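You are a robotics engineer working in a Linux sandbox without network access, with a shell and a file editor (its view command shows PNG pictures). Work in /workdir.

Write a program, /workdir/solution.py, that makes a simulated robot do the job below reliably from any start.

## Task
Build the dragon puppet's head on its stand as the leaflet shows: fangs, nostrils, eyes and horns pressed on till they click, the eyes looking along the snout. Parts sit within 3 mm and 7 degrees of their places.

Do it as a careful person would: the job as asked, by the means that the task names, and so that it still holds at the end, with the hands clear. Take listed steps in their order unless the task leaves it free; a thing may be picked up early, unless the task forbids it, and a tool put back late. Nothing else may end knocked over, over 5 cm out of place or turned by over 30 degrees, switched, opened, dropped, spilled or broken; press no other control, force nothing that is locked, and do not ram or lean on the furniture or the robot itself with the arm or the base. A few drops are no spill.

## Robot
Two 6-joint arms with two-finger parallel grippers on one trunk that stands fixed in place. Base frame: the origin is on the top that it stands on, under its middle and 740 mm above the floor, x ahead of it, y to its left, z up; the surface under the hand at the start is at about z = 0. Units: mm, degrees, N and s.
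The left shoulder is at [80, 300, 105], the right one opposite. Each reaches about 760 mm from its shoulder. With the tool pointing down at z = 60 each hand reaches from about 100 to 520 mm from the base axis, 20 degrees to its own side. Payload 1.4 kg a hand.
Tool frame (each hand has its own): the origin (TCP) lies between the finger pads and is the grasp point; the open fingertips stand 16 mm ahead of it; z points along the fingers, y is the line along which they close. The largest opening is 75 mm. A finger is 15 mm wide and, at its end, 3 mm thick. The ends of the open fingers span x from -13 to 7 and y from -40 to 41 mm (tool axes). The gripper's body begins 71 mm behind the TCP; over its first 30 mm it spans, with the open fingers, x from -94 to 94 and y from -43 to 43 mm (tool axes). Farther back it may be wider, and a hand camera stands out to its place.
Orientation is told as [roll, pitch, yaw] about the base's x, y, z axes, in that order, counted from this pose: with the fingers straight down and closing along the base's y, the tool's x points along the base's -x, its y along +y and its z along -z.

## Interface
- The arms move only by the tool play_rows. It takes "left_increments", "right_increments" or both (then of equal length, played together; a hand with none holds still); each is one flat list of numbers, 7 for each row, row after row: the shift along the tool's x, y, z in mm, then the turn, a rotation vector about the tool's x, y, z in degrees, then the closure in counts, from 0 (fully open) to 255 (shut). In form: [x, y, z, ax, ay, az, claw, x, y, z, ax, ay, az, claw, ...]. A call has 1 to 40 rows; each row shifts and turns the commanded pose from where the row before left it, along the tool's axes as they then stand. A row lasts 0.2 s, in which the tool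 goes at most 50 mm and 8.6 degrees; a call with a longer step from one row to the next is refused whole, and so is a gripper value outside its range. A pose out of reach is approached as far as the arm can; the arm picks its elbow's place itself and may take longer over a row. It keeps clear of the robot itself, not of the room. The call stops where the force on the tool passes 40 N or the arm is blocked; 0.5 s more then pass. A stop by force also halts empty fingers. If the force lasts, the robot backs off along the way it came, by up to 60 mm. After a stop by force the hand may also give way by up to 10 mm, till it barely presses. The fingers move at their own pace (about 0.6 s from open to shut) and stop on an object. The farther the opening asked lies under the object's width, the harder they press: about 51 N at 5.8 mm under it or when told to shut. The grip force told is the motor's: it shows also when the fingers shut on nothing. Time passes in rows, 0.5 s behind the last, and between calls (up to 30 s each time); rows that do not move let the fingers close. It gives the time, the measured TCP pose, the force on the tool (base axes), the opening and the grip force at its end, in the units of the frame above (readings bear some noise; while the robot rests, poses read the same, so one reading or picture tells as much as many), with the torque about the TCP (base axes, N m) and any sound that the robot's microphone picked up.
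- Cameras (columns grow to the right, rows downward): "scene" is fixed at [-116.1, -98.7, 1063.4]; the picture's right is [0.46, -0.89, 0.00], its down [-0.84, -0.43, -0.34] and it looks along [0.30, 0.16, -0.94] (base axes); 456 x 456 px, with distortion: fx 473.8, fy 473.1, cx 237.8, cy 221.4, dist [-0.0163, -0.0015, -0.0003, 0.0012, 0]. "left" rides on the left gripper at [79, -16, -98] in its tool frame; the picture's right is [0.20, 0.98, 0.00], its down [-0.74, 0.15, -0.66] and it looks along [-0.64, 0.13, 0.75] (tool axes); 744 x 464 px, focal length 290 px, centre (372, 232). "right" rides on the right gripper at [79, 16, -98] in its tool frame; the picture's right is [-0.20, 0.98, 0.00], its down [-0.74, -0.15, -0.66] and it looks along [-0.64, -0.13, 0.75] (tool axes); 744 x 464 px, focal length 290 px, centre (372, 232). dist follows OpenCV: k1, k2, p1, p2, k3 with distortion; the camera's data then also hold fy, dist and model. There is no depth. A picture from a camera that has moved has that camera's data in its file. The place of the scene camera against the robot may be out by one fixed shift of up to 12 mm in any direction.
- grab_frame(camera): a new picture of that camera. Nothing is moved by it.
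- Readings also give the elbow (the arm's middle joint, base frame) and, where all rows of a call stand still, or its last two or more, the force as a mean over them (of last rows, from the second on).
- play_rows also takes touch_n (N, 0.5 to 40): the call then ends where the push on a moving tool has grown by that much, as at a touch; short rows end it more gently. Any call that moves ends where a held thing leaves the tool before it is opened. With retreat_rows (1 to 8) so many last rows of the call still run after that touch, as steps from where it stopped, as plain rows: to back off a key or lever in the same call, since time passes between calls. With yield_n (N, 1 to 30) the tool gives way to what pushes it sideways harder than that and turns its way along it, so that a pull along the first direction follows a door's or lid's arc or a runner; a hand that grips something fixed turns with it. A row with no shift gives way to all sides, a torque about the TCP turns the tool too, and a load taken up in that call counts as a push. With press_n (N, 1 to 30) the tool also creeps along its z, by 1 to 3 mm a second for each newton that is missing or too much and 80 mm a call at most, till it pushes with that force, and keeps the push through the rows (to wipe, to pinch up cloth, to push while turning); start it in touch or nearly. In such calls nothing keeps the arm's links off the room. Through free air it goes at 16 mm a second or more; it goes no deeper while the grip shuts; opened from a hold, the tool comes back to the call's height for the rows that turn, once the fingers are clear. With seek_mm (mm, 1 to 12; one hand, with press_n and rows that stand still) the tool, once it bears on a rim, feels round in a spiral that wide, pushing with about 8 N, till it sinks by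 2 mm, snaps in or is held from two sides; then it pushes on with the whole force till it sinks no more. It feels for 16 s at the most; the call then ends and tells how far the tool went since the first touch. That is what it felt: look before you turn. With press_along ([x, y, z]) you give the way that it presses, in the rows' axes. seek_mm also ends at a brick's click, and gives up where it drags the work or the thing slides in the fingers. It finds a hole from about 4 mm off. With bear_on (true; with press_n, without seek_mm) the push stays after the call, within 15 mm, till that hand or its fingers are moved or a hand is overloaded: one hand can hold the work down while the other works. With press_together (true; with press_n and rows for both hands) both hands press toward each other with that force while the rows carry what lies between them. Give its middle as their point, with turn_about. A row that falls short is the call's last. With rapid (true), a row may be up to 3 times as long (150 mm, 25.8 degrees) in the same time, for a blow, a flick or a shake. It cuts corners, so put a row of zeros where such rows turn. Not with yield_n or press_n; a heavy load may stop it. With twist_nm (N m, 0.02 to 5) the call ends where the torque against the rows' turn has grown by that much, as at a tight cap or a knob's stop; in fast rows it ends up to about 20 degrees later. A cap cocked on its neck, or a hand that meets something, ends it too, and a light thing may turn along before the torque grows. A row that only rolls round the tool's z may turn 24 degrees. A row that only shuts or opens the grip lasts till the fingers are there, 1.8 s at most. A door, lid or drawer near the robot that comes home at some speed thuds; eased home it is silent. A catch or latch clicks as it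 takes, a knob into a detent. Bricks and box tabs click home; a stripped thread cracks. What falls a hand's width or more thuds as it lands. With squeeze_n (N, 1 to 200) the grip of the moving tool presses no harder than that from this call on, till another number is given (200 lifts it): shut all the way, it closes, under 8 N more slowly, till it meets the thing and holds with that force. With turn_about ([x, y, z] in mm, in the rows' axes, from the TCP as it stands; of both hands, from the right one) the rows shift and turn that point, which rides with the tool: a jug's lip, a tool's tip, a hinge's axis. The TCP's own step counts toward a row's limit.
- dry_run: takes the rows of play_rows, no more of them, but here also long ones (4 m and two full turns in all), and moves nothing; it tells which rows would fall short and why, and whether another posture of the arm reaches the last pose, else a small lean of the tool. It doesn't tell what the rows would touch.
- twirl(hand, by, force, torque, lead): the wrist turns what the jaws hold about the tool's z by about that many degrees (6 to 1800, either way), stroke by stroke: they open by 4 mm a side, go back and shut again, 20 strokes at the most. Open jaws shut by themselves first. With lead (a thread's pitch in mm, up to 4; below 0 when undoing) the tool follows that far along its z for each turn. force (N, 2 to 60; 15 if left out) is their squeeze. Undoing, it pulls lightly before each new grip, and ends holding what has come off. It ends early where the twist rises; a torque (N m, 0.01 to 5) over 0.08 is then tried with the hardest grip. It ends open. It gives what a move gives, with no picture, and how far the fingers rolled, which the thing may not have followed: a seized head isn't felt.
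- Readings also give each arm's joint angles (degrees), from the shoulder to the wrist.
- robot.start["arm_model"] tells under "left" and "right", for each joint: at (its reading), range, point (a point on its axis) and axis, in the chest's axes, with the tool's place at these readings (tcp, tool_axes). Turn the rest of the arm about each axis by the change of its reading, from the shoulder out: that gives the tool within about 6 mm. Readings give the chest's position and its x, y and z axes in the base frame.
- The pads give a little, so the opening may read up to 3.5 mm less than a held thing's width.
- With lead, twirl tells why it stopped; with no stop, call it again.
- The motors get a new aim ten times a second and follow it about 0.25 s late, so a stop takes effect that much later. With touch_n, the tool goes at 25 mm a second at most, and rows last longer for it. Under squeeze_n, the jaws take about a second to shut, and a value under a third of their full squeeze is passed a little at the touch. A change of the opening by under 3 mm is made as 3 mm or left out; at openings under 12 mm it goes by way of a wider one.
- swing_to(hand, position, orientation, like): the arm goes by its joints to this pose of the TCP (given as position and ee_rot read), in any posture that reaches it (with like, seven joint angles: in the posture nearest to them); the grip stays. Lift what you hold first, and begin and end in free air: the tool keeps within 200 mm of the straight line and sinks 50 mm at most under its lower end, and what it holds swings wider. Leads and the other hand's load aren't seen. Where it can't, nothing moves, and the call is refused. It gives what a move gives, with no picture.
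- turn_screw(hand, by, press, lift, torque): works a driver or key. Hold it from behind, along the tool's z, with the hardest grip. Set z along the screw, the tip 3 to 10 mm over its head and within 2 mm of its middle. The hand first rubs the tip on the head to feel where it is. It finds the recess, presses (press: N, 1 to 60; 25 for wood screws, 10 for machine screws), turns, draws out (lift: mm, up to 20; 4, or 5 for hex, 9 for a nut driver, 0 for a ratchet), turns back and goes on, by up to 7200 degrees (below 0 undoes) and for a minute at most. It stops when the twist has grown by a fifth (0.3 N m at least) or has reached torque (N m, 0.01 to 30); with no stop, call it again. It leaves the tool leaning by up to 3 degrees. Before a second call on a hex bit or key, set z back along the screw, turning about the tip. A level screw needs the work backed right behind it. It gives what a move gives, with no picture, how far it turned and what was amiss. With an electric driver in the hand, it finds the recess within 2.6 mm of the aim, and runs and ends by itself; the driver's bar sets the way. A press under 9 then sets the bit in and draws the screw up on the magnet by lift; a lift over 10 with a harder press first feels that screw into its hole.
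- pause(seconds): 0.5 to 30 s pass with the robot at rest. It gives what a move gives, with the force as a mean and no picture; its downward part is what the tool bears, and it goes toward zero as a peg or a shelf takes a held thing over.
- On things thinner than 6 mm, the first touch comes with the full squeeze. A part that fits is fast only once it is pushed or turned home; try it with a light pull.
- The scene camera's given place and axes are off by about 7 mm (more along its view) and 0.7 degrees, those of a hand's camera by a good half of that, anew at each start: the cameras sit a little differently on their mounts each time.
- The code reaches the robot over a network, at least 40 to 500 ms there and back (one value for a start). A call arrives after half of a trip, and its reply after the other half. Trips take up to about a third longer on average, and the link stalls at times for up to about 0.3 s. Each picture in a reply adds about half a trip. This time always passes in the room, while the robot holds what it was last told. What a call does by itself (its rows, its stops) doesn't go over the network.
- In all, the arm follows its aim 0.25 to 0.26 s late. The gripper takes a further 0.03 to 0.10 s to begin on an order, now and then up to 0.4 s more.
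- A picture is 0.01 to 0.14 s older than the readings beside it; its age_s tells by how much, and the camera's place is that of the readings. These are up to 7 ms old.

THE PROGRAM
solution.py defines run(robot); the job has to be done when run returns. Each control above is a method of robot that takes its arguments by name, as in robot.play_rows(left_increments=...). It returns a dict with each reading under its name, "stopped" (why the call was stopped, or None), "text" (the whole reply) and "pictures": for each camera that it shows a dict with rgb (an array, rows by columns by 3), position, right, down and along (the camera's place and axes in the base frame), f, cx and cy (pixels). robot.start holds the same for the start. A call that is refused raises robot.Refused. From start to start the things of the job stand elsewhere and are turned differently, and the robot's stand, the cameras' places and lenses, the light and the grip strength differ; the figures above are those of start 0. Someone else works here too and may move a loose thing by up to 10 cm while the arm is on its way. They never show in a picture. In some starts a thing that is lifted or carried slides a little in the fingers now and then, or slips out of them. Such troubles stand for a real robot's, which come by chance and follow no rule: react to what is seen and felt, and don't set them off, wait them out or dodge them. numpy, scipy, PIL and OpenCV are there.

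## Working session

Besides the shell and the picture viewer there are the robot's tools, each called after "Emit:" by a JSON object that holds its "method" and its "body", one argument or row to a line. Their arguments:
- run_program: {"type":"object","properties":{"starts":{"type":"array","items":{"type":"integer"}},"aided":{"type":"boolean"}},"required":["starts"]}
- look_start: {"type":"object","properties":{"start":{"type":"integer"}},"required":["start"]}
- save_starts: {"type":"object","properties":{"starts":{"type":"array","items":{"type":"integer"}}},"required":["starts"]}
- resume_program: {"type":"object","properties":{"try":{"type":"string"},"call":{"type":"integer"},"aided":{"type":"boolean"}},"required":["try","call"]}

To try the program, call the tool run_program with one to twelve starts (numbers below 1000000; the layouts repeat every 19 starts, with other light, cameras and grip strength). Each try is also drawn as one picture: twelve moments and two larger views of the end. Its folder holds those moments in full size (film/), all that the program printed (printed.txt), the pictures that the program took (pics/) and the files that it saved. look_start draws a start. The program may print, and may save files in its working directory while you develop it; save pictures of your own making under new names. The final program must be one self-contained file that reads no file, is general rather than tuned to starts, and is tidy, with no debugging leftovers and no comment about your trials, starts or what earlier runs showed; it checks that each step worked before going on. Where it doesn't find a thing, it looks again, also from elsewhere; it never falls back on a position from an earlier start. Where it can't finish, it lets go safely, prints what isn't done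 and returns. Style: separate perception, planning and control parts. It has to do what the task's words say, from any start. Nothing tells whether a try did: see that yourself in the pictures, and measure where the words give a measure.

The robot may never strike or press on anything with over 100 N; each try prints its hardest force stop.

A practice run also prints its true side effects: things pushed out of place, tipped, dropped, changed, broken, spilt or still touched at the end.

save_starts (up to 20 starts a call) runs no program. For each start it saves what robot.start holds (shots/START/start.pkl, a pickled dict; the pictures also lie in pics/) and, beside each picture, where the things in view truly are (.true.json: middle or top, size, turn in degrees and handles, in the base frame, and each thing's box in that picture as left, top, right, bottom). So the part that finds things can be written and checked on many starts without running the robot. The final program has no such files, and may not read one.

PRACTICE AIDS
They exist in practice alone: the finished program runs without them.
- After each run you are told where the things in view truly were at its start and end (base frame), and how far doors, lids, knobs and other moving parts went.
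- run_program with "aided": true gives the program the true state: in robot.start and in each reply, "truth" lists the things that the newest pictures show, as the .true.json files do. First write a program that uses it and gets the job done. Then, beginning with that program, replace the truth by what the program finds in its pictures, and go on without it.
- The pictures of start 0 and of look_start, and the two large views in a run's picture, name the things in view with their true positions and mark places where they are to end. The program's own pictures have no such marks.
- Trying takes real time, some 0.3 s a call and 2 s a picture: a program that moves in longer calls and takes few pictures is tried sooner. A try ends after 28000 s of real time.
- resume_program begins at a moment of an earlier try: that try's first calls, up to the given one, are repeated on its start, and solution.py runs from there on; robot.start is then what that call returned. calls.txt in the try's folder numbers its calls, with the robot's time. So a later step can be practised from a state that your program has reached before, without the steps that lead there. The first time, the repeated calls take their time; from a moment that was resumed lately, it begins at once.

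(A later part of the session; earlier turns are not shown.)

```bash
cd /workdir && ls && wc -l src/* && cat build.sh && cat tail_b.py
```

```text
__pycache__
al.py
an1.py
an2.py
an3.py
build.sh
ck.py
col0.py
crop.py
dev.py
devlog.py
dv.py
e1.py
fit1.py
fit2.py
fit3.py
gen.py
gen2.py
kin.py
lg.py
lib0.py
lint.py
main0.py
mont.py
near.py
ortho.py
ov.py
p1.py
p2.py
p3.py
p4.py
p5.py
pc.py
pfit.py
pics
pkit.py
q1.py
rp.py
runs
s1.py
s2.py
s3.py
s4.py
s5.py
s6.py
s7.py
seg.py
sfm1.py
sfm2.py
shots
sim0.py
sl.py
solution.py
src
st.py
start0
sub.py
sv.py
t1.py
t2.py
t3.py
t4.py
tail_a.py
tail_b.py
tail_survey.py
tail_x.py
tmp
tr.py
v.py
x1.py
x2.py
x3.py
   226 src/a_geometry.py
   149 src/b_solids.py
   251 src/c_kit.py
   407 src/d_fitting.py
   244 src/d_search.py
   462 src/e_world.py
   298 src/f_space.py
   438 src/g_grasping.py
   186 src/h_control.py
   601 src/i_job.py
  3262 total
#!/bin/sh
# usage: build.sh [tail [checkpoint.bin]]
if [ -z "$1" ]; then cat src/*.py > solution.py; else cat src/*.py devlog.py $1 > solution.py; fi
if [ -n "$2" ]; then echo "STATE='$(base64 -w0 $2)'" >> solution.py; fi
python3 -m py_compile solution.py
import builtins,time
_T0=time.time(); _LIMIT=115*60; _F=[None]; _EV=[]
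def print(*a,**k):
    if _F[0] is None: _F[0]=open('trace.txt','a')
    builtins.print(*a,**k,file=_F[0],flush=True)
def _wrap(cls,name,after=None,before=None):
    f=getattr(cls,name)
    def g(s,*a,**k):
        if before: before(s,*a)
        r=f(s,*a,**k)
        if after: after(s,r,*a)
        return r
    setattr(cls,name,g)
_B=[None]; _P=[]
def _show(f,tag):
    o=f.offset(); say(f.hands,' ',tag,o[:3,3].round(1),turn_vector(o).round(1),'F',f.arm.force.round(),f.hands.rig.sounds or '')
def _plan(s,c,*a): say(_B[0],s.kind,c.side,c.to,round(c.cost,1),'lean',round(angle_between((c.start@c.grip.tools)[:3,2],-Z)),round(angle_between((c.goal@c.grip.tools)[:3,2],-Z)),'w',c.grip.widths,c.grip.openings,'at',c.start[:3,3].round(),'to',c.goal[:3,3].round())
_wrap(Fitting,'align',lambda f,r:_show(f,'aligned')); _wrap(Fitting,'lower',lambda f,r:_show(f,'lowered')); _wrap(Fitting,'wiggle',lambda f,r,h:_show(f,'wiggled'))
_wrap(Fitting,'press',lambda f,r:(_show(f,'pressed'),print('    ',*_P),_P.clear()))
_wrap(Arm,'push',lambda s,r,*a:_P.append(f'{s.side[0]}{norm(s.force):.0f}@{forward(s.side,s.joints)[0][2,3]:.1f}'))
_wrap(CarryPlanner,'plan',_plan); _wrap(CarryPlanner,'plan_press',_plan)
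_wrap(Hands,'nudge',before=lambda b,body,side,tool,shift:say(b,'NUDGE',body.kind,side,body.centre().round(),shift.round()))
_wrap(Builder,'sweep',lambda b,r,*a:say(b,'SWEPT',len(r)))
_wrap(World,'search',lambda w,r,*a:print('  missing',dict(w.missing())))
_wrap(World,'lose',lambda w,r,*a:say(_B[0],'LOST',a[0],a[1].round()))
def _heard(s,r,*a):
    if r.get('heard') and r['heard']!='snap' or r.get('stopped'): say(_B[0],'EVENT',r.get('heard'),r.get('stopped'))
_wrap(Rig,'call',_heard)
_bs=best_start
def best_start(views,bodies,error,*a,**k):
    e=error.expected.copy(); _bs(views,bodies,error,*a,**k)
    if not np.array_equal(e,error.expected): say(_B[0],'JUMP',bodies[0].kind,len(views),(error.expected-e).round(1))
_wrap(World,'find_load',lambda w,r,side,views,anchors:anchors and say(_B[0],'  found',np.round(r,2),w.held[side].error.value.round(1)))
_wrap(Fitting,'insert',lambda f,r:_show(f,'inserted'))
_wrap(World,'forget',lambda w,r,b:say(_B[0],'FORGET',b.kind))
def _index(seat): return [i for i,s in enumerate(SEATS) if s is seat][0]
def _before(b,seat):
    checkpoint(b,f's{_index(seat)}')
    if time.time()-_T0>_LIMIT: raise TimeoutError('dev limit')
_wrap(Builder,'advance',before=_before)
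_wrap(Fitting,'work_in',lambda f,r:_show(f,'worked'))
_wrap(Fitting,'press',before=lambda f:_P.clear())
_wrap(World,'refit_stand',lambda w,r,v:say(_B[0],'STAND',w.stand.pose()[:3,3].round(1),turn_vector(w.stand.pose()).round(1)))
_wrap(Arm,'start_afresh',lambda a,r:_B[0] and say(_B[0],'AFRESH',a.side))
_wrap(Arm,'may_go',lambda a,r,j:r or say(_B[0],'MAYNOT',a.side))
_mount=Builder.mount
def mount(b,seat):
    n=b.rig.robot.n; _EV.append(seat.kind.upper()+'!')
    _mount(b,seat); _EV[-1]=f'{seat.kind[:2]}{b.rig.robot.n-n}'
Builder.mount=mount
_survey=Builder.survey
Builder.survey=lambda b:b.world.stand is None and _survey(b)
def through(b):
    _B[0]=b
    try:
        try: b.build()
        except Trouble as t: _EV.append(f'GAVE UP {t}')
        b.leave(); _EV.append('undone:'+','.join(s.kind for s in b.undone()))
    except Exception as e:
        _EV.append(repr(e)[:80]); raise
    finally: builtins.print(*_EV,f'{(time.time()-_T0)/60:.0f}min')
run=guarded(lambda b,extra:through(b))
```

```bash
cd /workdir && ./build.sh tail_b.py && rm -rf tmp/src028 && cp -r src tmp/src028 && cat devlog.py | head -80
```

```text
import pickle,io,base64,zlib,os,traceback,time
np.set_printoptions(suppress=True,linewidth=190,precision=2)
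class Recorder:
    def __init__(s,robot,n=0): s._r=robot; s.start=robot.start; s.Refused=robot.Refused; s.log=[]; s.n=n
    def __getattr__(s,name):
        f=getattr(s._r,name)
        def g(**k):
            d=f(**k); s.n+=1; s.log.append((name,k,{a:(b if a!='pictures' else {c:{x:y for x,y in p.items() if x!='rgb'} for c,p in b.items()}) for a,b in d.items()})); return d
        return g
def _named():
    d={k:v for k,v in globals().items() if isinstance(v,(type,Shape))}
    d.update({'S'+k:v for k,v in SHAPES.items()}); d.update({f'T{k}':v for k,v in enumerate(SEATS)}); return d
def dump_state(b,extra=None):
    ids={id(v):k for k,v in _named().items()}; ids[id(b.rig.robot)]='robot'
    class P(pickle.Pickler):
        def persistent_id(s,o): return ids.get(id(o))
    f=io.BytesIO(); P(f).dump((b,extra,b.rig.robot.n,RANDOM.bit_generator.state)); return zlib.compress(f.getvalue())
def load_state(data,robot):
    d=_named(); d['robot']=robot
    class U(pickle.Unpickler):
        def persistent_load(s,k): return d[k]
    b,extra,n,rs=U(io.BytesIO(zlib.decompress(data))).load(); robot.n=n; RANDOM.bit_generator.state=rs; return b,extra
def checkpoint(b,name,extra=None): open(f'ck_{b.rig.robot.n}_{name}.bin','wb').write(dump_state(b,extra))
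def overlay(view,found,centre,r,s,text=''):
    im=(255*(np.clip(view.image,0,255)/255.)**.7).astype(np.uint8)[:,:,::-1]
    c=np.clip(np.round(centre),r,view.size-r).astype(int); im=cv2.resize(im[c[1]-r:c[1]+r,c[0]-r:c[0]+r],(s,s),interpolation=cv2.INTER_CUBIC); k=s/(2*r)
    for o in found:
        if o.view is not view: continue
        px=view.project(apply(o.body.pose(),o.local))[0]
        for u,t,a in zip(px,o.trust,o.agreeing()):
            cv2.circle(im,tuple(np.round(((u-c+r+.5)*k-.5)*4).astype(int)),3,(0,255,0) if a else (0,255,255) if t>0 else (0,0,255),-1,cv2.LINE_AA,2)
    im=np.ascontiguousarray(im[::-1,::-1]); cv2.putText(im,text,(3,12),0,.42,(255,255,255),1,cv2.LINE_AA); return im
def say(b,*a): print(f'[{b.rig.robot.n}]',*a)
def instrument(b):
    fit=World.fit
    def f(w,views,bodies,*a,**k):
        found=fit(w,views,bodies,*a,**k); n=b.rig.robot.n
        for i,v in enumerate(views):
            if not hasattr(v,'shown'): v.shown=n,i
            if v.shown[0]!=n or not v.loads+bodies: continue
            t=(v.loads+bodies)[0]; px,d=v.project(t.centre()); r=int(np.clip(v.focal/max(d,30)*(t.shape.radius*1.1+14),40,230))
            ag=' '.join(f'{o.body.kind[:3]}{agreement([o])*100:.0f}' for o in found if o.view is v and o.body.kind!='finger')
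            cv2.imwrite(f'ov_{n:04d}_{v.shown[1]}.jpg',overlay(v,found,px,r,330,f'{n} {v.tool.errors.side[0]} {ag}'))
        return found
    World.fit=f
def begin(robot):
    r=Recorder(robot)
    if 'STATE' in globals(): b,extra=load_state(base64.b64decode(STATE),r)
    else: b,extra=Builder(r),None
    instrument(b); return b,extra
def guarded(f):
    def run(robot):
        b,extra=begin(robot); t=time.process_time()
        try: f(b,extra)
        except Exception: print(traceback.format_exc()[-900:]); print(b.rig.robot.log[-1][2]['text'][:600] if b.rig.robot.log else '')
        finally:
            checkpoint(b,'end'); pickle.dump(b.rig.robot.log,open('log.pkl','wb')); print('cpu',round(time.process_time()-t),'calls',b.rig.robot.n)
    return run
```

Emit:
{"method": "run_program", "body": {
  "starts": [1,2,5,7,8,10,12,13,15,16,17,24],
  "aided": true
}}

```text
start 1: the program ran to its end; ended at 1562 s after 761 calls; force stops 1, the hardest at 40 N; side effects: none; picture: runs/030_start1/film.png
truly, at the start (base frame, mm): lower jaw middle [345.0, 272.0, 28.0], turned -90.0 degrees; red tongue middle [205.0, 277.0, 14.0], turned 124.0 degrees; dragon skull middle [478.0, 359.0, 38.0], turned -61.0 degrees; yellow locking pin middle [177.0, -183.0, 11.0], turned 95.0 degrees; orange snout crest middle [410.0, -245.0, 31.0], turned -90.0 degrees; red neck frill middle [465.0, -295.0, 48.0], turned -90.0 degrees; purple ear middle [410.0, -320.0, 36.0], turned -90.0 degrees; purple ear middle [410.0, -370.0, 36.0], turned -90.0 degrees; white fang middle [281.0, -52.0, 15.0], turned 24.0 degrees; white fang middle [255.0, -61.0, 15.0], turned -7.0 degrees; white fang middle [234.0, 195.0, 15.0], turned 72.0 degrees; white fang middle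 [192.0, -68.0, 8.0], turned -120.0 degrees; lime nostril middle [338.0, -341.0, 15.0], turned -139.0 degrees; round eye middle [208.0, -396.0, 22.0], turned -155.0 degrees; yellow horn middle [333.0, -464.0, 6.0], turned 127.0 degrees; lime nostril middle [133.0, -231.0, 6.0], turned -41.0 degrees
truly, at the end (base frame, mm): lower jaw middle [369.0, -14.0, 83.0], turned -90.0 degrees; red tongue middle [369.0, 62.0, 87.0], turned -90.0 degrees; dragon skull middle [483.0, 362.0, 36.0], turned -66.0 degrees; yellow locking pin middle [173.0, -183.0, 10.0], turned 95.0 degrees; orange snout crest middle [410.0, -245.0, 31.0], turned -90.0 degrees; red neck frill middle [465.0, -295.0, 48.0], turned -90.0 degrees; purple ear middle [410.0, -320.0, 36.0], turned -90.0 degrees; purple ear middle [410.0, -370.0, 36.0], turned -90.0 degrees; white fang middle [386.0, 42.0, 91.0], turned 4.0 degrees; white fang middle [255.0, -61.0, 15.0], turned -7.0 degrees; white fang middle [234.0, 195.0, 15.0], turned 72.0 degrees; white fang middle [191.0, -67.0, 6.0], turned -77.0 degrees; lime nostril middle [338.0, -341.0, 15.0], turned -139.0 degrees; round eye middle [208.0, -396.0, 22.0], turned -155.0 degrees; yellow horn middle [333.0, -464.0, 6.0], turned 127.0 degrees; lime nostril middle [133.0, -231.0, 6.0], turned -41.0 degrees
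ja49 to54 FANG! GAVE UP the fang is not in place undone:fang,fang,fang,fang,skull,pin,crest,nostril,nostril,eye,eye,ear,ear,horn,horn,frill 50min

start 2: the program ran to its end; ended at 3106 s after 1209 calls; force stops 1, the hardest at 40 N; side effects: none; picture: runs/030_start2/film.png
truly, at the start (base frame, mm): lower jaw middle [345.0, 472.0, 28.0], turned -90.0 degrees; red tongue middle [216.0, 524.0, 14.0], turned 165.0 degrees; dragon skull middle [440.0, 479.0, 44.0], turned -90.0 degrees; yellow locking pin middle [298.0, 55.0, 15.0], turned 4.0 degrees; orange snout crest middle [410.0, -45.0, 31.0], turned -90.0 degrees; red neck frill middle [465.0, -95.0, 48.0], turned -90.0 degrees; purple ear middle [410.0, -120.0, 36.0], turned -90.0 degrees; purple ear middle [410.0, -170.0, 36.0], turned -90.0 degrees; white fang middle [188.0, 443.0, 6.0], turned 30.0 degrees; white fang middle [275.0, 457.0, 15.0], turned 83.0 degrees; white fang middle [215.0, 96.0, 15.0], turned -24.0 degrees; lime nostril middle [298.0, -140.0, 15.0], turned -81.0 degrees; round eye middle [211.0, -283.0, 12.0], turned 159.0 degrees; yellow horn middle [155.0, -26.0, 6.0], turned -178.0 degrees; lime nostril middle [345.0, -37.0, 15.0], turned 94.0 degrees; round eye middle [102.0, -82.0, 13.0], turned 31.0 degrees
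truly, at the end (base frame, mm): lower jaw middle [371.0, 187.0, 83.0], turned -90.0 degrees; red tongue middle [371.0, 263.0, 87.0], turned -91.0 degrees; dragon skull middle [372.0, 192.0, 117.0], turned -91.0 degrees; yellow locking pin middle [360.0, 92.0, 92.0], turned -90.0 degrees; orange snout crest middle [372.0, 253.0, 133.0], turned -91.0 degrees; red neck frill middle [465.0, -95.0, 48.0], turned -90.0 degrees; purple ear middle [326.0, -42.0, 33.0], turned -171.0 degrees; white fang middle [354.0, 244.0, 91.0], turned 175.0 degrees; lime nostril middle [360.0, 298.0, 130.0], turned -67.0 degrees; round eye middle [357.0, 192.0, 155.0], turned -91.0 degrees; lime nostril middle [385.0, 297.0, 130.0], turned -24.0 degrees; yellow horn middle [382.0, -157.0, 15.0], turned -39.0 degrees
ja58 to59 fa75 fa80 fa105 fa131 sk46 pi56 cr101 no68 no74 ey82 ey114 ea44 EAR! GAVE UP the ear is not in place undone:ear,horn,horn,frill 73min

start 5: the program ran to its end; ended at 3357 s after 1508 calls; force stops 0; side effects: none; picture: runs/030_start5/film.png
truly, at the start (base frame, mm): lower jaw middle [345.0, 372.0, 28.0], turned -90.0 degrees; red tongue middle [255.0, 425.0, 14.0], turned -90.0 degrees; dragon skull middle [515.0, 319.0, 34.0], turned 91.0 degrees; yellow locking pin middle [290.0, 19.0, 15.0], turned -157.0 degrees; orange snout crest middle [410.0, -145.0, 31.0], turned -90.0 degrees; red neck frill middle [465.0, -195.0, 48.0], turned -90.0 degrees; purple ear middle [410.0, -220.0, 36.0], turned -90.0 degrees; purple ear middle [410.0, -270.0, 36.0], turned -90.0 degrees; white fang middle [209.0, 333.0, 15.0], turned -39.0 degrees; white fang middle [183.0, -36.0, 6.0], turned -90.0 degrees; white fang middle [290.0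, 404.0, 15.0], turned -67.0 degrees; white fang middle [250.0, 32.0, 15.0], turned 57.0 degrees; lime nostril middle [261.0, -279.0, 15.0], turned 7.0 degrees; round eye middle [380.0, -262.0, 22.0], turned -23.0 degrees; yellow horn middle [141.0, -178.0, 6.0], turned 172.0 degrees; lime nostril middle [241.0, -240.0, 15.0], turned 94.0 degrees
truly, at the end (base frame, mm): lower jaw middle [370.0, 87.0, 83.0], turned -90.0 degrees; red tongue middle [370.0, 163.0, 87.0], turned -89.0 degrees; dragon skull middle [371.0, 91.0, 117.0], turned -90.0 degrees; yellow locking pin middle [358.0, -8.0, 92.0], turned -89.0 degrees; orange snout crest middle [371.0, 153.0, 133.0], turned -90.0 degrees; red neck frill middle [370.0, -20.0, 168.0], turned 180.0 degrees; purple ear middle [388.0, 17.0, 156.0], turned -90.0 degrees; purple ear middle [352.0, 17.0, 156.0], turned -91.0 degrees; white fang middle [387.0, 183.0, 91.0], turned 145.0 degrees; lime nostril middle [359.0, 197.0, 130.0], turned 0.0 degrees; round eye middle [386.0, 91.0, 155.0], turned -92.0 degrees; yellow horn middle [387.0, 52.0, 168.0], turned 103.0 degrees; lime nostril middle [384.0, 197.0, 130.0], turned 81.0 degrees; round eye middle [356.0, 91.0, 155.0], turned -91.0 degrees; yellow horn middle [353.0, 52.0, 168.0], turned -150.0 degrees
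ja43 to40 fa95 fa129 fa104 fa70 sk71 pi107 cr44 no56 no103 ey111 ey44 ea42 ea81 ho111 ho74 fr58 undone: 78min

start 7: the program ran to its end; ended at 3164 s after 1465 calls; force stops 0; side effects: none; picture: runs/030_start7/film.png
truly, at the start (base frame, mm): lower jaw middle [345.0, 372.0, 28.0], turned -90.0 degrees; red tongue middle [255.0, 425.0, 14.0], turned -90.0 degrees; dragon skull middle [440.0, 379.0, 44.0], turned -90.0 degrees; yellow locking pin middle [292.0, -15.0, 15.0], turned -166.0 degrees; orange snout crest middle [410.0, -145.0, 31.0], turned -90.0 degrees; red neck frill middle [465.0, -195.0, 48.0], turned -90.0 degrees; purple ear middle [410.0, -220.0, 36.0], turned -90.0 degrees; purple ear middle [410.0, -270.0, 36.0], turned -90.0 degrees; white fang middle [287.0, 322.0, 15.0], turned 30.0 degrees; white fang middle [250.0, 215.0, 18.0], turned -90.0 degrees; white fang middle [212.0, 329.0, 15.0], turned 28.0 degrees; lime nostril middle [375.0, -326.0, 15.0], turned 51.0 degrees; round eye middle [89.0, -164.0, 13.0], turned -78.0 degrees; yellow horn middle [219.0, -319.0, 16.0], turned -168.0 degrees; lime nostril middle [222.0, -249.0, 15.0], turned -53.0 degrees; round eye middle [319.0, -116.0, 22.0], turned -144.0 degrees
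truly, at the end (base frame, mm): lower jaw middle [370.0, 87.0, 83.0], turned -90.0 degrees; red tongue middle [371.0, 163.0, 87.0], turned -90.0 degrees; dragon skull middle [371.0, 91.0, 117.0], turned -90.0 degrees; yellow locking pin middle [359.0, -8.0, 92.0], turned -90.0 degrees; orange snout crest middle [371.0, 153.0, 133.0], turned -90.0 degrees; red neck frill middle [369.0, -19.0, 168.0], turned 180.0 degrees; purple ear middle [388.0, 17.0, 156.0], turned -90.0 degrees; purple ear middle [352.0, 17.0, 156.0], turned -90.0 degrees; white fang middle [387.0, 183.0, 91.0], turned -36.0 degrees; white fang middle [387.0, 143.0, 91.0], turned 18.0 degrees; lime nostril middle [359.0, 197.0, 130.0], turned 64.0 degrees; round eye middle [356.0, 91.0, 155.0], turned -91.0 degrees; yellow horn middle [353.0, 52.0, 168.0], turned -163.0 degrees; lime nostril middle [384.0, 197.0, 130.0], turned -43.0 degrees; round eye middle [386.0, 91.0, 155.0], turned -106.0 degrees; yellow horn middle [387.0, 52.0, 168.0], turned 164.0 degrees
ja66 to38 fa53 fa69 fa61 fa103 sk53 pi91 cr83 no63 no84 ey93 ey93 ea55 ea65 ho88 ho99 fr84 undone: 73min

start 8: the program ran to its end; ended at 3279 s after 1524 calls; force stops 0; side effects: none; picture: runs/030_start8/film.png
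truly, at the start (base frame, mm): lower jaw middle [345.0, 222.0, 28.0], turned -90.0 degrees; red tongue middle [204.0, 246.0, 14.0], turned -31.0 degrees; dragon skull middle [440.0, 229.0, 44.0], turned -90.0 degrees; yellow locking pin middle [227.0, -219.0, 15.0], turned -162.0 degrees; orange snout crest middle [410.0, -295.0, 31.0], turned -90.0 degrees; red neck frill middle [465.0, -345.0, 48.0], turned -90.0 degrees; purple ear middle [410.0, -370.0, 36.0], turned -90.0 degrees; purple ear middle [410.0, -420.0, 36.0], turned -90.0 degrees; white fang middle [215.0, 146.0, 15.0], turned -88.0 degrees; white fang middle [283.0, 241.0, 15.0], turned 86.0 degrees; white fang middle [245.0, 188.0, 15.0], turned 66.0 degrees; white fang middle [250.0, 20.0, 18.0], turned -90.0 degrees; lime nostril middle [361.0, -476.0, 15.0], turned -133.0 degrees; round eye middle [310.0, -503.0, 13.0], turned 86.0 degrees; yellow horn middle [213.0, -444.0, 16.0], turned 33.0 degrees; lime nostril middle [368.0, -313.0, 15.0], turned -169.0 degrees
truly, at the end (base frame, mm): lower jaw middle [370.0, -63.0, 83.0], turned -90.0 degrees; red tongue middle [370.0, 13.0, 87.0], turned -90.0 degrees; dragon skull middle [371.0, -59.0, 117.0], turned -91.0 degrees; yellow locking pin middle [359.0, -158.0, 92.0], turned -90.0 degrees; orange snout crest middle [372.0, 3.0, 133.0], turned -91.0 degrees; red neck frill middle [369.0, -170.0, 168.0], turned -1.0 degrees; purple ear middle [388.0, -133.0, 156.0], turned 89.0 degrees; purple ear middle [351.0, -132.0, 156.0], turned 89.0 degrees; white fang middle [353.0, 33.0, 91.0], turned 69.0 degrees; lime nostril middle [385.0, 47.0, 130.0], turned -57.0 degrees; round eye middle [356.0, -59.0, 155.0], turned -89.0 degrees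; yellow horn middle [387.0, -98.0, 168.0], turned -81.0 degrees; lime nostril middle [360.0, 47.0, 130.0], turned 100.0 degrees; round eye middle [386.0, -59.0, 155.0], turned -89.0 degrees; yellow horn middle [353.0, -98.0, 168.0], turned -167.0 degrees
ja55 to96 fa170 fa97 fa75 fa123 sk60 pi95 cr53 no77 no79 ey57 ey87 ea51 ea73 ho95 ho71 fr47 undone: 76min

start 10: the program ran to its end; ended at 3505 s after 1543 calls; force stops 0; side effects: none; picture: runs/030_start10/film.png
truly, at the start (base frame, mm): lower jaw middle [312.0, 320.0, 28.0], turned -78.0 degrees; red tongue middle [220.0, 329.0, 14.0], turned 92.0 degrees; dragon skull middle [440.0, 279.0, 44.0], turned -90.0 degrees; yellow locking pin middle [274.0, -140.0, 15.0], turned -78.0 degrees; orange snout crest middle [410.0, -245.0, 31.0], turned -90.0 degrees; red neck frill middle [465.0, -295.0, 48.0], turned -90.0 degrees; purple ear middle [410.0, -320.0, 36.0], turned -90.0 degrees; purple ear middle [410.0, -370.0, 36.0], turned -90.0 degrees; white fang middle [392.0, 365.0, 15.0], turned -39.0 degrees; white fang middle [185.0, 273.0, 6.0], turned -151.0 degrees; white fang middle [221.0, -86.0, 15.0], turned 105.0 degrees; lime nostril middle [318.0, -315.0, 15.0], turned 76.0 degrees; round eye middle [366.0, -418.0, 22.0], turned -7.0 degrees; yellow horn middle [281.0, -464.0, 6.0], turned -143.0 degrees; lime nostril middle [274.0, -303.0, 15.0], turned -141.0 degrees; yellow horn middle [251.0, -262.0, 16.0], turned -78.0 degrees
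truly, at the end (base frame, mm): lower jaw middle [370.0, -13.0, 83.0], turned -90.0 degrees; red tongue middle [370.0, 63.0, 87.0], turned -90.0 degrees; dragon skull middle [370.0, -8.0, 117.0], turned -90.0 degrees; yellow locking pin middle [359.0, -108.0, 92.0], turned 90.0 degrees; orange snout crest middle [370.0, 53.0, 133.0], turned -90.0 degrees; red neck frill middle [370.0, -117.0, 168.0], turned -180.0 degrees; purple ear middle [352.0, -83.0, 156.0], turned 90.0 degrees; purple ear middle [388.0, -82.0, 156.0], turned 90.0 degrees; white fang middle [386.0, 83.0, 91.0], turned 168.0 degrees; white fang middle [353.0, 83.0, 91.0], turned 23.0 degrees; white fang middle [353.0, 43.0, 91.0], turned 162.0 degrees; white fang middle [386.0, 43.0, 91.0], turned -69.0 degrees; lime nostril middle [357.0, 98.0, 130.0], turned -13.0 degrees; round eye middle [355.0, -8.0, 155.0], turned -90.0 degrees; yellow horn middle [353.0, -47.0, 168.0], turned -16.0 degrees; lime nostril middle [382.0, 98.0, 130.0], turned -117.0 degrees
ja64 to45 fa111 fa147 fa77 fa111 sk66 pi98 cr59 no112 no98 ey41 ey61 ea39 ea55 ho75 ho75 fr74 fr33 undone: 80min

start 12: the program ran to its end; ended at 3150 s after 1304 calls; force stops 0; side effects: none; picture: runs/030_start12/film.png
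truly, at the start (base frame, mm): lower jaw middle [345.0, 322.0, 28.0], turned -90.0 degrees; red tongue middle [232.0, 356.0, 14.0], turned 88.0 degrees; dragon skull middle [447.0, 371.0, 44.0], turned -99.0 degrees; yellow locking pin middle [224.0, -118.0, 15.0], turned -3.0 degrees; orange snout crest middle [410.0, -195.0, 31.0], turned -90.0 degrees; red neck frill middle [465.0, -245.0, 48.0], turned -90.0 degrees; purple ear middle [410.0, -270.0, 36.0], turned -90.0 degrees; purple ear middle [410.0, -320.0, 36.0], turned -90.0 degrees; white fang middle [148.0, 28.0, 6.0], turned -93.0 degrees; white fang middle [193.0, 308.0, 9.0], turned 114.0 degrees; white fang middle [194.0, -63.0, 10.0], turned -136.0 degrees; white fang middle [278.0, 371.0, 15.0], turned -33.0 degrees; lime nostril middle [257.0, -174.0, 15.0], turned -73.0 degrees; round eye middle [144.0, -173.0, 13.0], turned 107.0 degrees; yellow horn middle [340.0, -432.0, 6.0], turned 91.0 degrees; lime nostril middle [286.0, -241.0, 15.0], turned -110.0 degrees
truly, at the end (base frame, mm): lower jaw middle [371.0, 37.0, 83.0], turned -90.0 degrees; red tongue middle [371.0, 113.0, 87.0], turned -90.0 degrees; dragon skull middle [371.0, 41.0, 117.0], turned -90.0 degrees; yellow locking pin middle [360.0, -58.0, 92.0], turned -91.0 degrees; orange snout crest middle [372.0, 104.0, 133.0], turned -90.0 degrees; red neck frill middle [372.0, -70.0, 168.0], turned 180.0 degrees; purple ear middle [353.0, -33.0, 156.0], turned -90.0 degrees; purple ear middle [389.0, -33.0, 156.0], turned 90.0 degrees; white fang middle [387.0, 133.0, 91.0], turned -39.0 degrees; white fang middle [387.0, 93.0, 91.0], turned 6.0 degrees; lime nostril middle [384.0, 147.0, 130.0], turned -157.0 degrees; round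 eye middle [386.0, 41.0, 155.0], turned -91.0 degrees; yellow horn middle [388.0, 2.0, 168.0], turned 157.0 degrees; lime nostril middle [359.0, 147.0, 130.0], turned -142.0 degrees; round eye middle [356.0, 41.0, 155.0], turned -91.0 degrees; yellow horn middle [354.0, 2.0, 168.0], turned -106.0 degrees
ja47 to38 fa67 fa114 fa92 fa77 sk47 pi67 cr53 no62 no74 ey59 ey56 ea58 ea48 ho141 ho71 fr57 undone: 76min

start 13: the program ran to its end; ended at 3101 s after 1362 calls; force stops 0; side effects: none; picture: runs/030_start13/film.png
truly, at the start (base frame, mm): lower jaw middle [345.0, 372.0, 28.0], turned -90.0 degrees; dragon skull middle [440.0, 379.0, 44.0], turned -90.0 degrees; yellow locking pin middle [214.0, -56.0, 15.0], turned -169.0 degrees; orange snout crest middle [410.0, -145.0, 31.0], turned -90.0 degrees; red neck frill middle [465.0, -195.0, 48.0], turned -90.0 degrees; purple ear middle [410.0, -220.0, 36.0], turned -90.0 degrees; purple ear middle [410.0, -270.0, 36.0], turned -90.0 degrees; white fang middle [286.0, -54.0, 15.0], turned 72.0 degrees; white fang middle [282.0, 317.0, 15.0], turned -160.0 degrees; white fang middle [208.0, 298.0, 15.0], turned -49.0 degrees; lime nostril middle [118.0, -177.0, 6.0], turned 26.0 degrees; round eye middle [357.0, -181.0, 22.0], turned 169.0 degrees; yellow horn middle [327.0, -307.0, 16.0], turned -74.0 degrees; lime nostril middle [233.0, -275.0, 15.0], turned -3.0 degrees; round eye middle [164.0, -199.0, 13.0], turned 106.0 degrees; yellow horn middle [213.0, -329.0, 16.0], turned -22.0 degrees
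truly, at the end (base frame, mm): lower jaw middle [370.0, 87.0, 83.0], turned -90.0 degrees; red tongue middle [370.0, 163.0, 87.0], turned -90.0 degrees; dragon skull middle [371.0, 91.0, 117.0], turned -90.0 degrees; yellow locking pin middle [359.0, -8.0, 92.0], turned -90.0 degrees; orange snout crest middle [371.0, 153.0, 133.0], turned 90.0 degrees; red neck frill middle [370.0, -19.0, 168.0], turned 180.0 degrees; purple ear middle [388.0, 17.0, 156.0], turned -90.0 degrees; purple ear middle [352.0, 17.0, 156.0], turned 90.0 degrees; white fang middle [386.0, 183.0, 91.0], turned -65.0 degrees; white fang middle [353.0, 183.0, 91.0], turned -143.0 degrees; white fang middle [387.0, 143.0, 91.0], turned -96.0 degrees; white fang middle [354.0, 143.0, 91.0], turned -178.0 degrees; lime nostril middle [384.0, 197.0, 130.0], turned 92.0 degrees; round eye middle [386.0, 91.0, 155.0], turned -91.0 degrees; yellow horn middle [388.0, 52.0, 168.0], turned 153.0 degrees; lime nostril middle [359.0, 197.0, 130.0], turned 109.0 degrees
ja51 to62 fa72 fa88 fa73 fa112 sk61 pi58 cr77 no92 no80 ey73 ey42 ea46 ea52 ho91 ho77 fr83 undone: 73min

start 15: the program ran to its end; ended at 6203 s after 2519 calls; force stops 0; side effects: none; picture: runs/030_start15/film.png
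truly, at the start (base frame, mm): lower jaw middle [368.0, 229.0, 28.0], turned -81.0 degrees; red tongue middle [255.0, 225.0, 14.0], turned -90.0 degrees; dragon skull middle [475.0, 182.0, 43.0], turned 83.0 degrees; yellow locking pin middle [269.0, -289.0, 15.0], turned 156.0 degrees; orange snout crest middle [410.0, -345.0, 31.0], turned -90.0 degrees; red neck frill middle [465.0, -395.0, 48.0], turned -90.0 degrees; purple ear middle [410.0, -420.0, 36.0], turned -90.0 degrees; purple ear middle [410.0, -470.0, 36.0], turned -90.0 degrees; white fang middle [224.0, 93.0, 15.0], turned 30.0 degrees; white fang middle [289.0, 152.0, 15.0], turned -29.0 degrees; white fang middle [193.0, -197.0, 6.0], turned -70.0 degrees; white fang middle [218.0, -160.0, 15.0], turned 80.0 degrees; lime nostril middle [202.0, -485.0, 15.0], turned -162.0 degrees; round eye middle [206.0, -286.0, 22.0], turned -54.0 degrees; yellow horn middle [386.0, -506.0, 15.0], turned -23.0 degrees; round eye middle [188.0, -380.0, 13.0], turned -180.0 degrees
truly, at the end (base frame, mm): lower jaw middle [370.0, -113.0, 83.0], turned -90.0 degrees; red tongue middle [370.0, -37.0, 87.0], turned -90.0 degrees; dragon skull middle [371.0, -109.0, 117.0], turned -90.0 degrees; yellow locking pin middle [360.0, -208.0, 92.0], turned -90.0 degrees; orange snout crest middle [371.0, -47.0, 133.0], turned -90.0 degrees; red neck frill middle [370.0, -217.0, 168.0], turned 0.0 degrees; purple ear middle [353.0, -183.0, 156.0], turned 90.0 degrees; purple ear middle [389.0, -183.0, 156.0], turned -90.0 degrees; white fang middle [353.0, -17.0, 91.0], turned -43.0 degrees; white fang middle [353.0, -57.0, 91.0], turned 172.0 degrees; lime nostril middle [383.0, -3.0, 130.0], turned -21.0 degrees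; round eye middle [356.0, -109.0, 155.0], turned -90.0 degrees; yellow horn middle [354.0, -148.0, 168.0], turned 150.0 degrees; lime nostril middle [358.0, -3.0, 130.0], turned 50.0 degrees; round eye middle [386.0, -109.0, 155.0], turned -90.0 degrees; yellow horn middle [388.0, -148.0, 168.0], turned -81.0 degrees
ja62 to74 fa73 fa127 fa100 fa185 sk881 pi99 cr55 no134 no82 ey93 ey53 ea48 ea49 ho107 ho80 fr98 pi20 FRILL! TimeoutError('dev limit') 117min

start 16: the program ran to its end; ended at 3325 s after 1459 calls; force stops 0; side effects: none; picture: runs/030_start16/film.png
truly, at the start (base frame, mm): lower jaw middle [345.0, 472.0, 28.0], turned -90.0 degrees; red tongue middle [255.0, 525.0, 14.0], turned -90.0 degrees; dragon skull middle [440.0, 479.0, 44.0], turned -90.0 degrees; yellow locking pin middle [233.0, 19.0, 15.0], turned 158.0 degrees; orange snout crest middle [410.0, -45.0, 31.0], turned -90.0 degrees; red neck frill middle [465.0, -95.0, 48.0], turned -90.0 degrees; purple ear middle [410.0, -120.0, 36.0], turned -90.0 degrees; purple ear middle [410.0, -170.0, 36.0], turned -90.0 degrees; white fang middle [211.0, 520.0, 15.0], turned -16.0 degrees; white fang middle [188.0, 75.0, 6.0], turned 27.0 degrees; lime nostril middle [185.0, -79.0, 6.0], turned -38.0 degrees; round eye middle [206.0, -190.0, 22.0], turned -11.0 degrees; yellow horn middle [374.0, -270.0, 6.0], turned 134.0 degrees; lime nostril middle [385.0, -36.0, 15.0], turned -174.0 degrees; round eye middle [129.0, -28.0, 13.0], turned -126.0 degrees; yellow horn middle [318.0, -30.0, 15.0], turned -25.0 degrees
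truly, at the end (base frame, mm): lower jaw middle [371.0, 188.0, 83.0], turned -90.0 degrees; red tongue middle [370.0, 264.0, 87.0], turned -90.0 degrees; dragon skull middle [371.0, 192.0, 117.0], turned -90.0 degrees; yellow locking pin middle [360.0, 93.0, 92.0], turned 66.0 degrees; orange snout crest middle [370.0, 254.0, 133.0], turned -90.0 degrees; red neck frill middle [372.0, 81.0, 168.0], turned 0.0 degrees; purple ear middle [389.0, 118.0, 156.0], turned -90.0 degrees; purple ear middle [353.0, 118.0, 156.0], turned -89.0 degrees; white fang middle [387.0, 284.0, 91.0], turned -57.0 degrees; white fang middle [387.0, 244.0, 91.0], turned 83.0 degrees; lime nostril middle [383.0, 298.0, 130.0], turned -145.0 degrees; round eye middle [356.0, 192.0, 155.0], turned -91.0 degrees; yellow horn middle [388.0, 153.0, 168.0], turned -12.0 degrees; lime nostril middle [358.0, 298.0, 130.0], turned 155.0 degrees; round eye middle [386.0, 192.0, 155.0], turned -91.0 degrees; yellow horn middle [354.0, 153.0, 168.0], turned -164.0 degrees
ja37 to63 fa81 fa83 fa73 fa115 sk48 pi112 cr93 no65 no63 ey46 ey76 ea39 ea45 ho132 ho62 fr100 fr24 undone: 76min

start 17: the program ran to its end; ended at 3182 s after 1430 calls; force stops 0; side effects: none; picture: runs/030_start17/film.png
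truly, at the start (base frame, mm): lower jaw middle [345.0, 372.0, 28.0], turned -90.0 degrees; red tongue middle [255.0, 425.0, 14.0], turned -90.0 degrees; dragon skull middle [453.0, 465.0, 44.0], turned -81.0 degrees; yellow locking pin middle [286.0, -63.0, 15.0], turned -90.0 degrees; orange snout crest middle [410.0, -145.0, 31.0], turned -90.0 degrees; red neck frill middle [465.0, -195.0, 48.0], turned -90.0 degrees; purple ear middle [410.0, -220.0, 36.0], turned -90.0 degrees; purple ear middle [410.0, -270.0, 36.0], turned -90.0 degrees; white fang middle [232.0, 341.0, 15.0], turned -75.0 degrees; white fang middle [206.0, 398.0, 15.0], turned -67.0 degrees; white fang middle [209.0, 33.0, 15.0], turned -54.0 degrees; lime nostril middle [254.0, -294.0, 15.0], turned -163.0 degrees; round eye middle [357.0, -349.0, 13.0], turned 17.0 degrees; yellow horn middle [182.0, -226.0, 10.0], turned -94.0 degrees; lime nostril middle [190.0, -97.0, 8.0], turned 36.0 degrees; round eye middle [343.0, -179.0, 22.0], turned -93.0 degrees
truly, at the end (base frame, mm): lower jaw middle [371.0, 87.0, 83.0], turned -89.0 degrees; red tongue middle [371.0, 163.0, 87.0], turned -89.0 degrees; dragon skull middle [372.0, 91.0, 117.0], turned -90.0 degrees; yellow locking pin middle [361.0, -8.0, 92.0], turned -89.0 degrees; orange snout crest middle [372.0, 153.0, 133.0], turned 90.0 degrees; red neck frill middle [372.0, -20.0, 168.0], turned 180.0 degrees; purple ear middle [390.0, 17.0, 156.0], turned -90.0 degrees; purple ear middle [354.0, 17.0, 156.0], turned -90.0 degrees; white fang middle [387.0, 183.0, 91.0], turned -39.0 degrees; white fang middle [354.0, 143.0, 91.0], turned -151.0 degrees; white fang middle [354.0, 183.0, 91.0], turned -151.0 degrees; lime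 nostril middle [385.0, 197.0, 130.0], turned -176.0 degrees; round eye middle [357.0, 91.0, 155.0], turned -91.0 degrees; yellow horn middle [355.0, 52.0, 168.0], turned -135.0 degrees; lime nostril middle [360.0, 197.0, 130.0], turned -66.0 degrees; round eye middle [387.0, 91.0, 155.0], turned -91.0 degrees
ja49 to38 fa48 fa99 fa85 fa75 sk43 pi101 cr112 no58 no105 ey66 ey95 ea45 ea39 ho75 ho70 fr60 fr59 undone: 76min

start 24: the program ran to its end; ended at 5290 s after 2158 calls; force stops 0; side effects: none; picture: runs/030_start24/film.png
truly, at the start (base frame, mm): lower jaw middle [345.0, 372.0, 28.0], turned -90.0 degrees; red tongue middle [255.0, 425.0, 14.0], turned -90.0 degrees; dragon skull middle [515.0, 319.0, 34.0], turned 91.0 degrees; yellow locking pin middle [290.0, 19.0, 15.0], turned -157.0 degrees; orange snout crest middle [410.0, -145.0, 31.0], turned -90.0 degrees; red neck frill middle [465.0, -195.0, 48.0], turned -90.0 degrees; purple ear middle [410.0, -220.0, 36.0], turned -90.0 degrees; purple ear middle [410.0, -270.0, 36.0], turned -90.0 degrees; white fang middle [209.0, 333.0, 15.0], turned -39.0 degrees; white fang middle [183.0, -36.0, 6.0], turned -90.0 degrees; white fang middle [290.0, 404.0, 15.0], turned -67.0 degrees; white fang middle [250.0, 32.0, 15.0], turned 57.0 degrees; lime nostril middle [261.0, -279.0, 15.0], turned 7.0 degrees; round eye middle [380.0, -262.0, 22.0], turned -23.0 degrees; yellow horn middle [141.0, -178.0, 6.0], turned 172.0 degrees; lime nostril middle [241.0, -240.0, 15.0], turned 94.0 degrees
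truly, at the end (base frame, mm): lower jaw middle [370.0, 87.0, 83.0], turned -90.0 degrees; red tongue middle [371.0, 162.0, 87.0], turned -90.0 degrees; dragon skull middle [371.0, 91.0, 117.0], turned -90.0 degrees; yellow locking pin middle [360.0, -8.0, 92.0], turned -91.0 degrees; orange snout crest middle [371.0, 153.0, 133.0], turned -90.0 degrees; red neck frill middle [370.0, -20.0, 168.0], turned 180.0 degrees; purple ear middle [389.0, 17.0, 156.0], turned -90.0 degrees; purple ear middle [353.0, 17.0, 156.0], turned -90.0 degrees; white fang middle [354.0, 183.0, 91.0], turned 113.0 degrees; white fang middle [387.0, 183.0, 91.0], turned 19.0 degrees; lime nostril middle [383.0, 197.0, 130.0], turned -14.0 degrees; round eye middle [386.0, 91.0, 155.0], turned -91.0 degrees; yellow horn middle [388.0, 52.0, 168.0], turned 142.0 degrees; lime nostril middle [358.0, 197.0, 130.0], turned -169.0 degrees; round eye middle [356.0, 91.0, 155.0], turned -89.0 degrees; yellow horn middle [354.0, 52.0, 168.0], turned -163.0 degrees
ja48 to43 fa71 fa89 fa131 fa89 sk87 pi70 cr79 no54 no91 ey84 ey764 ea40 ea47 ho92 ho104 fr47 undone: 102min
```

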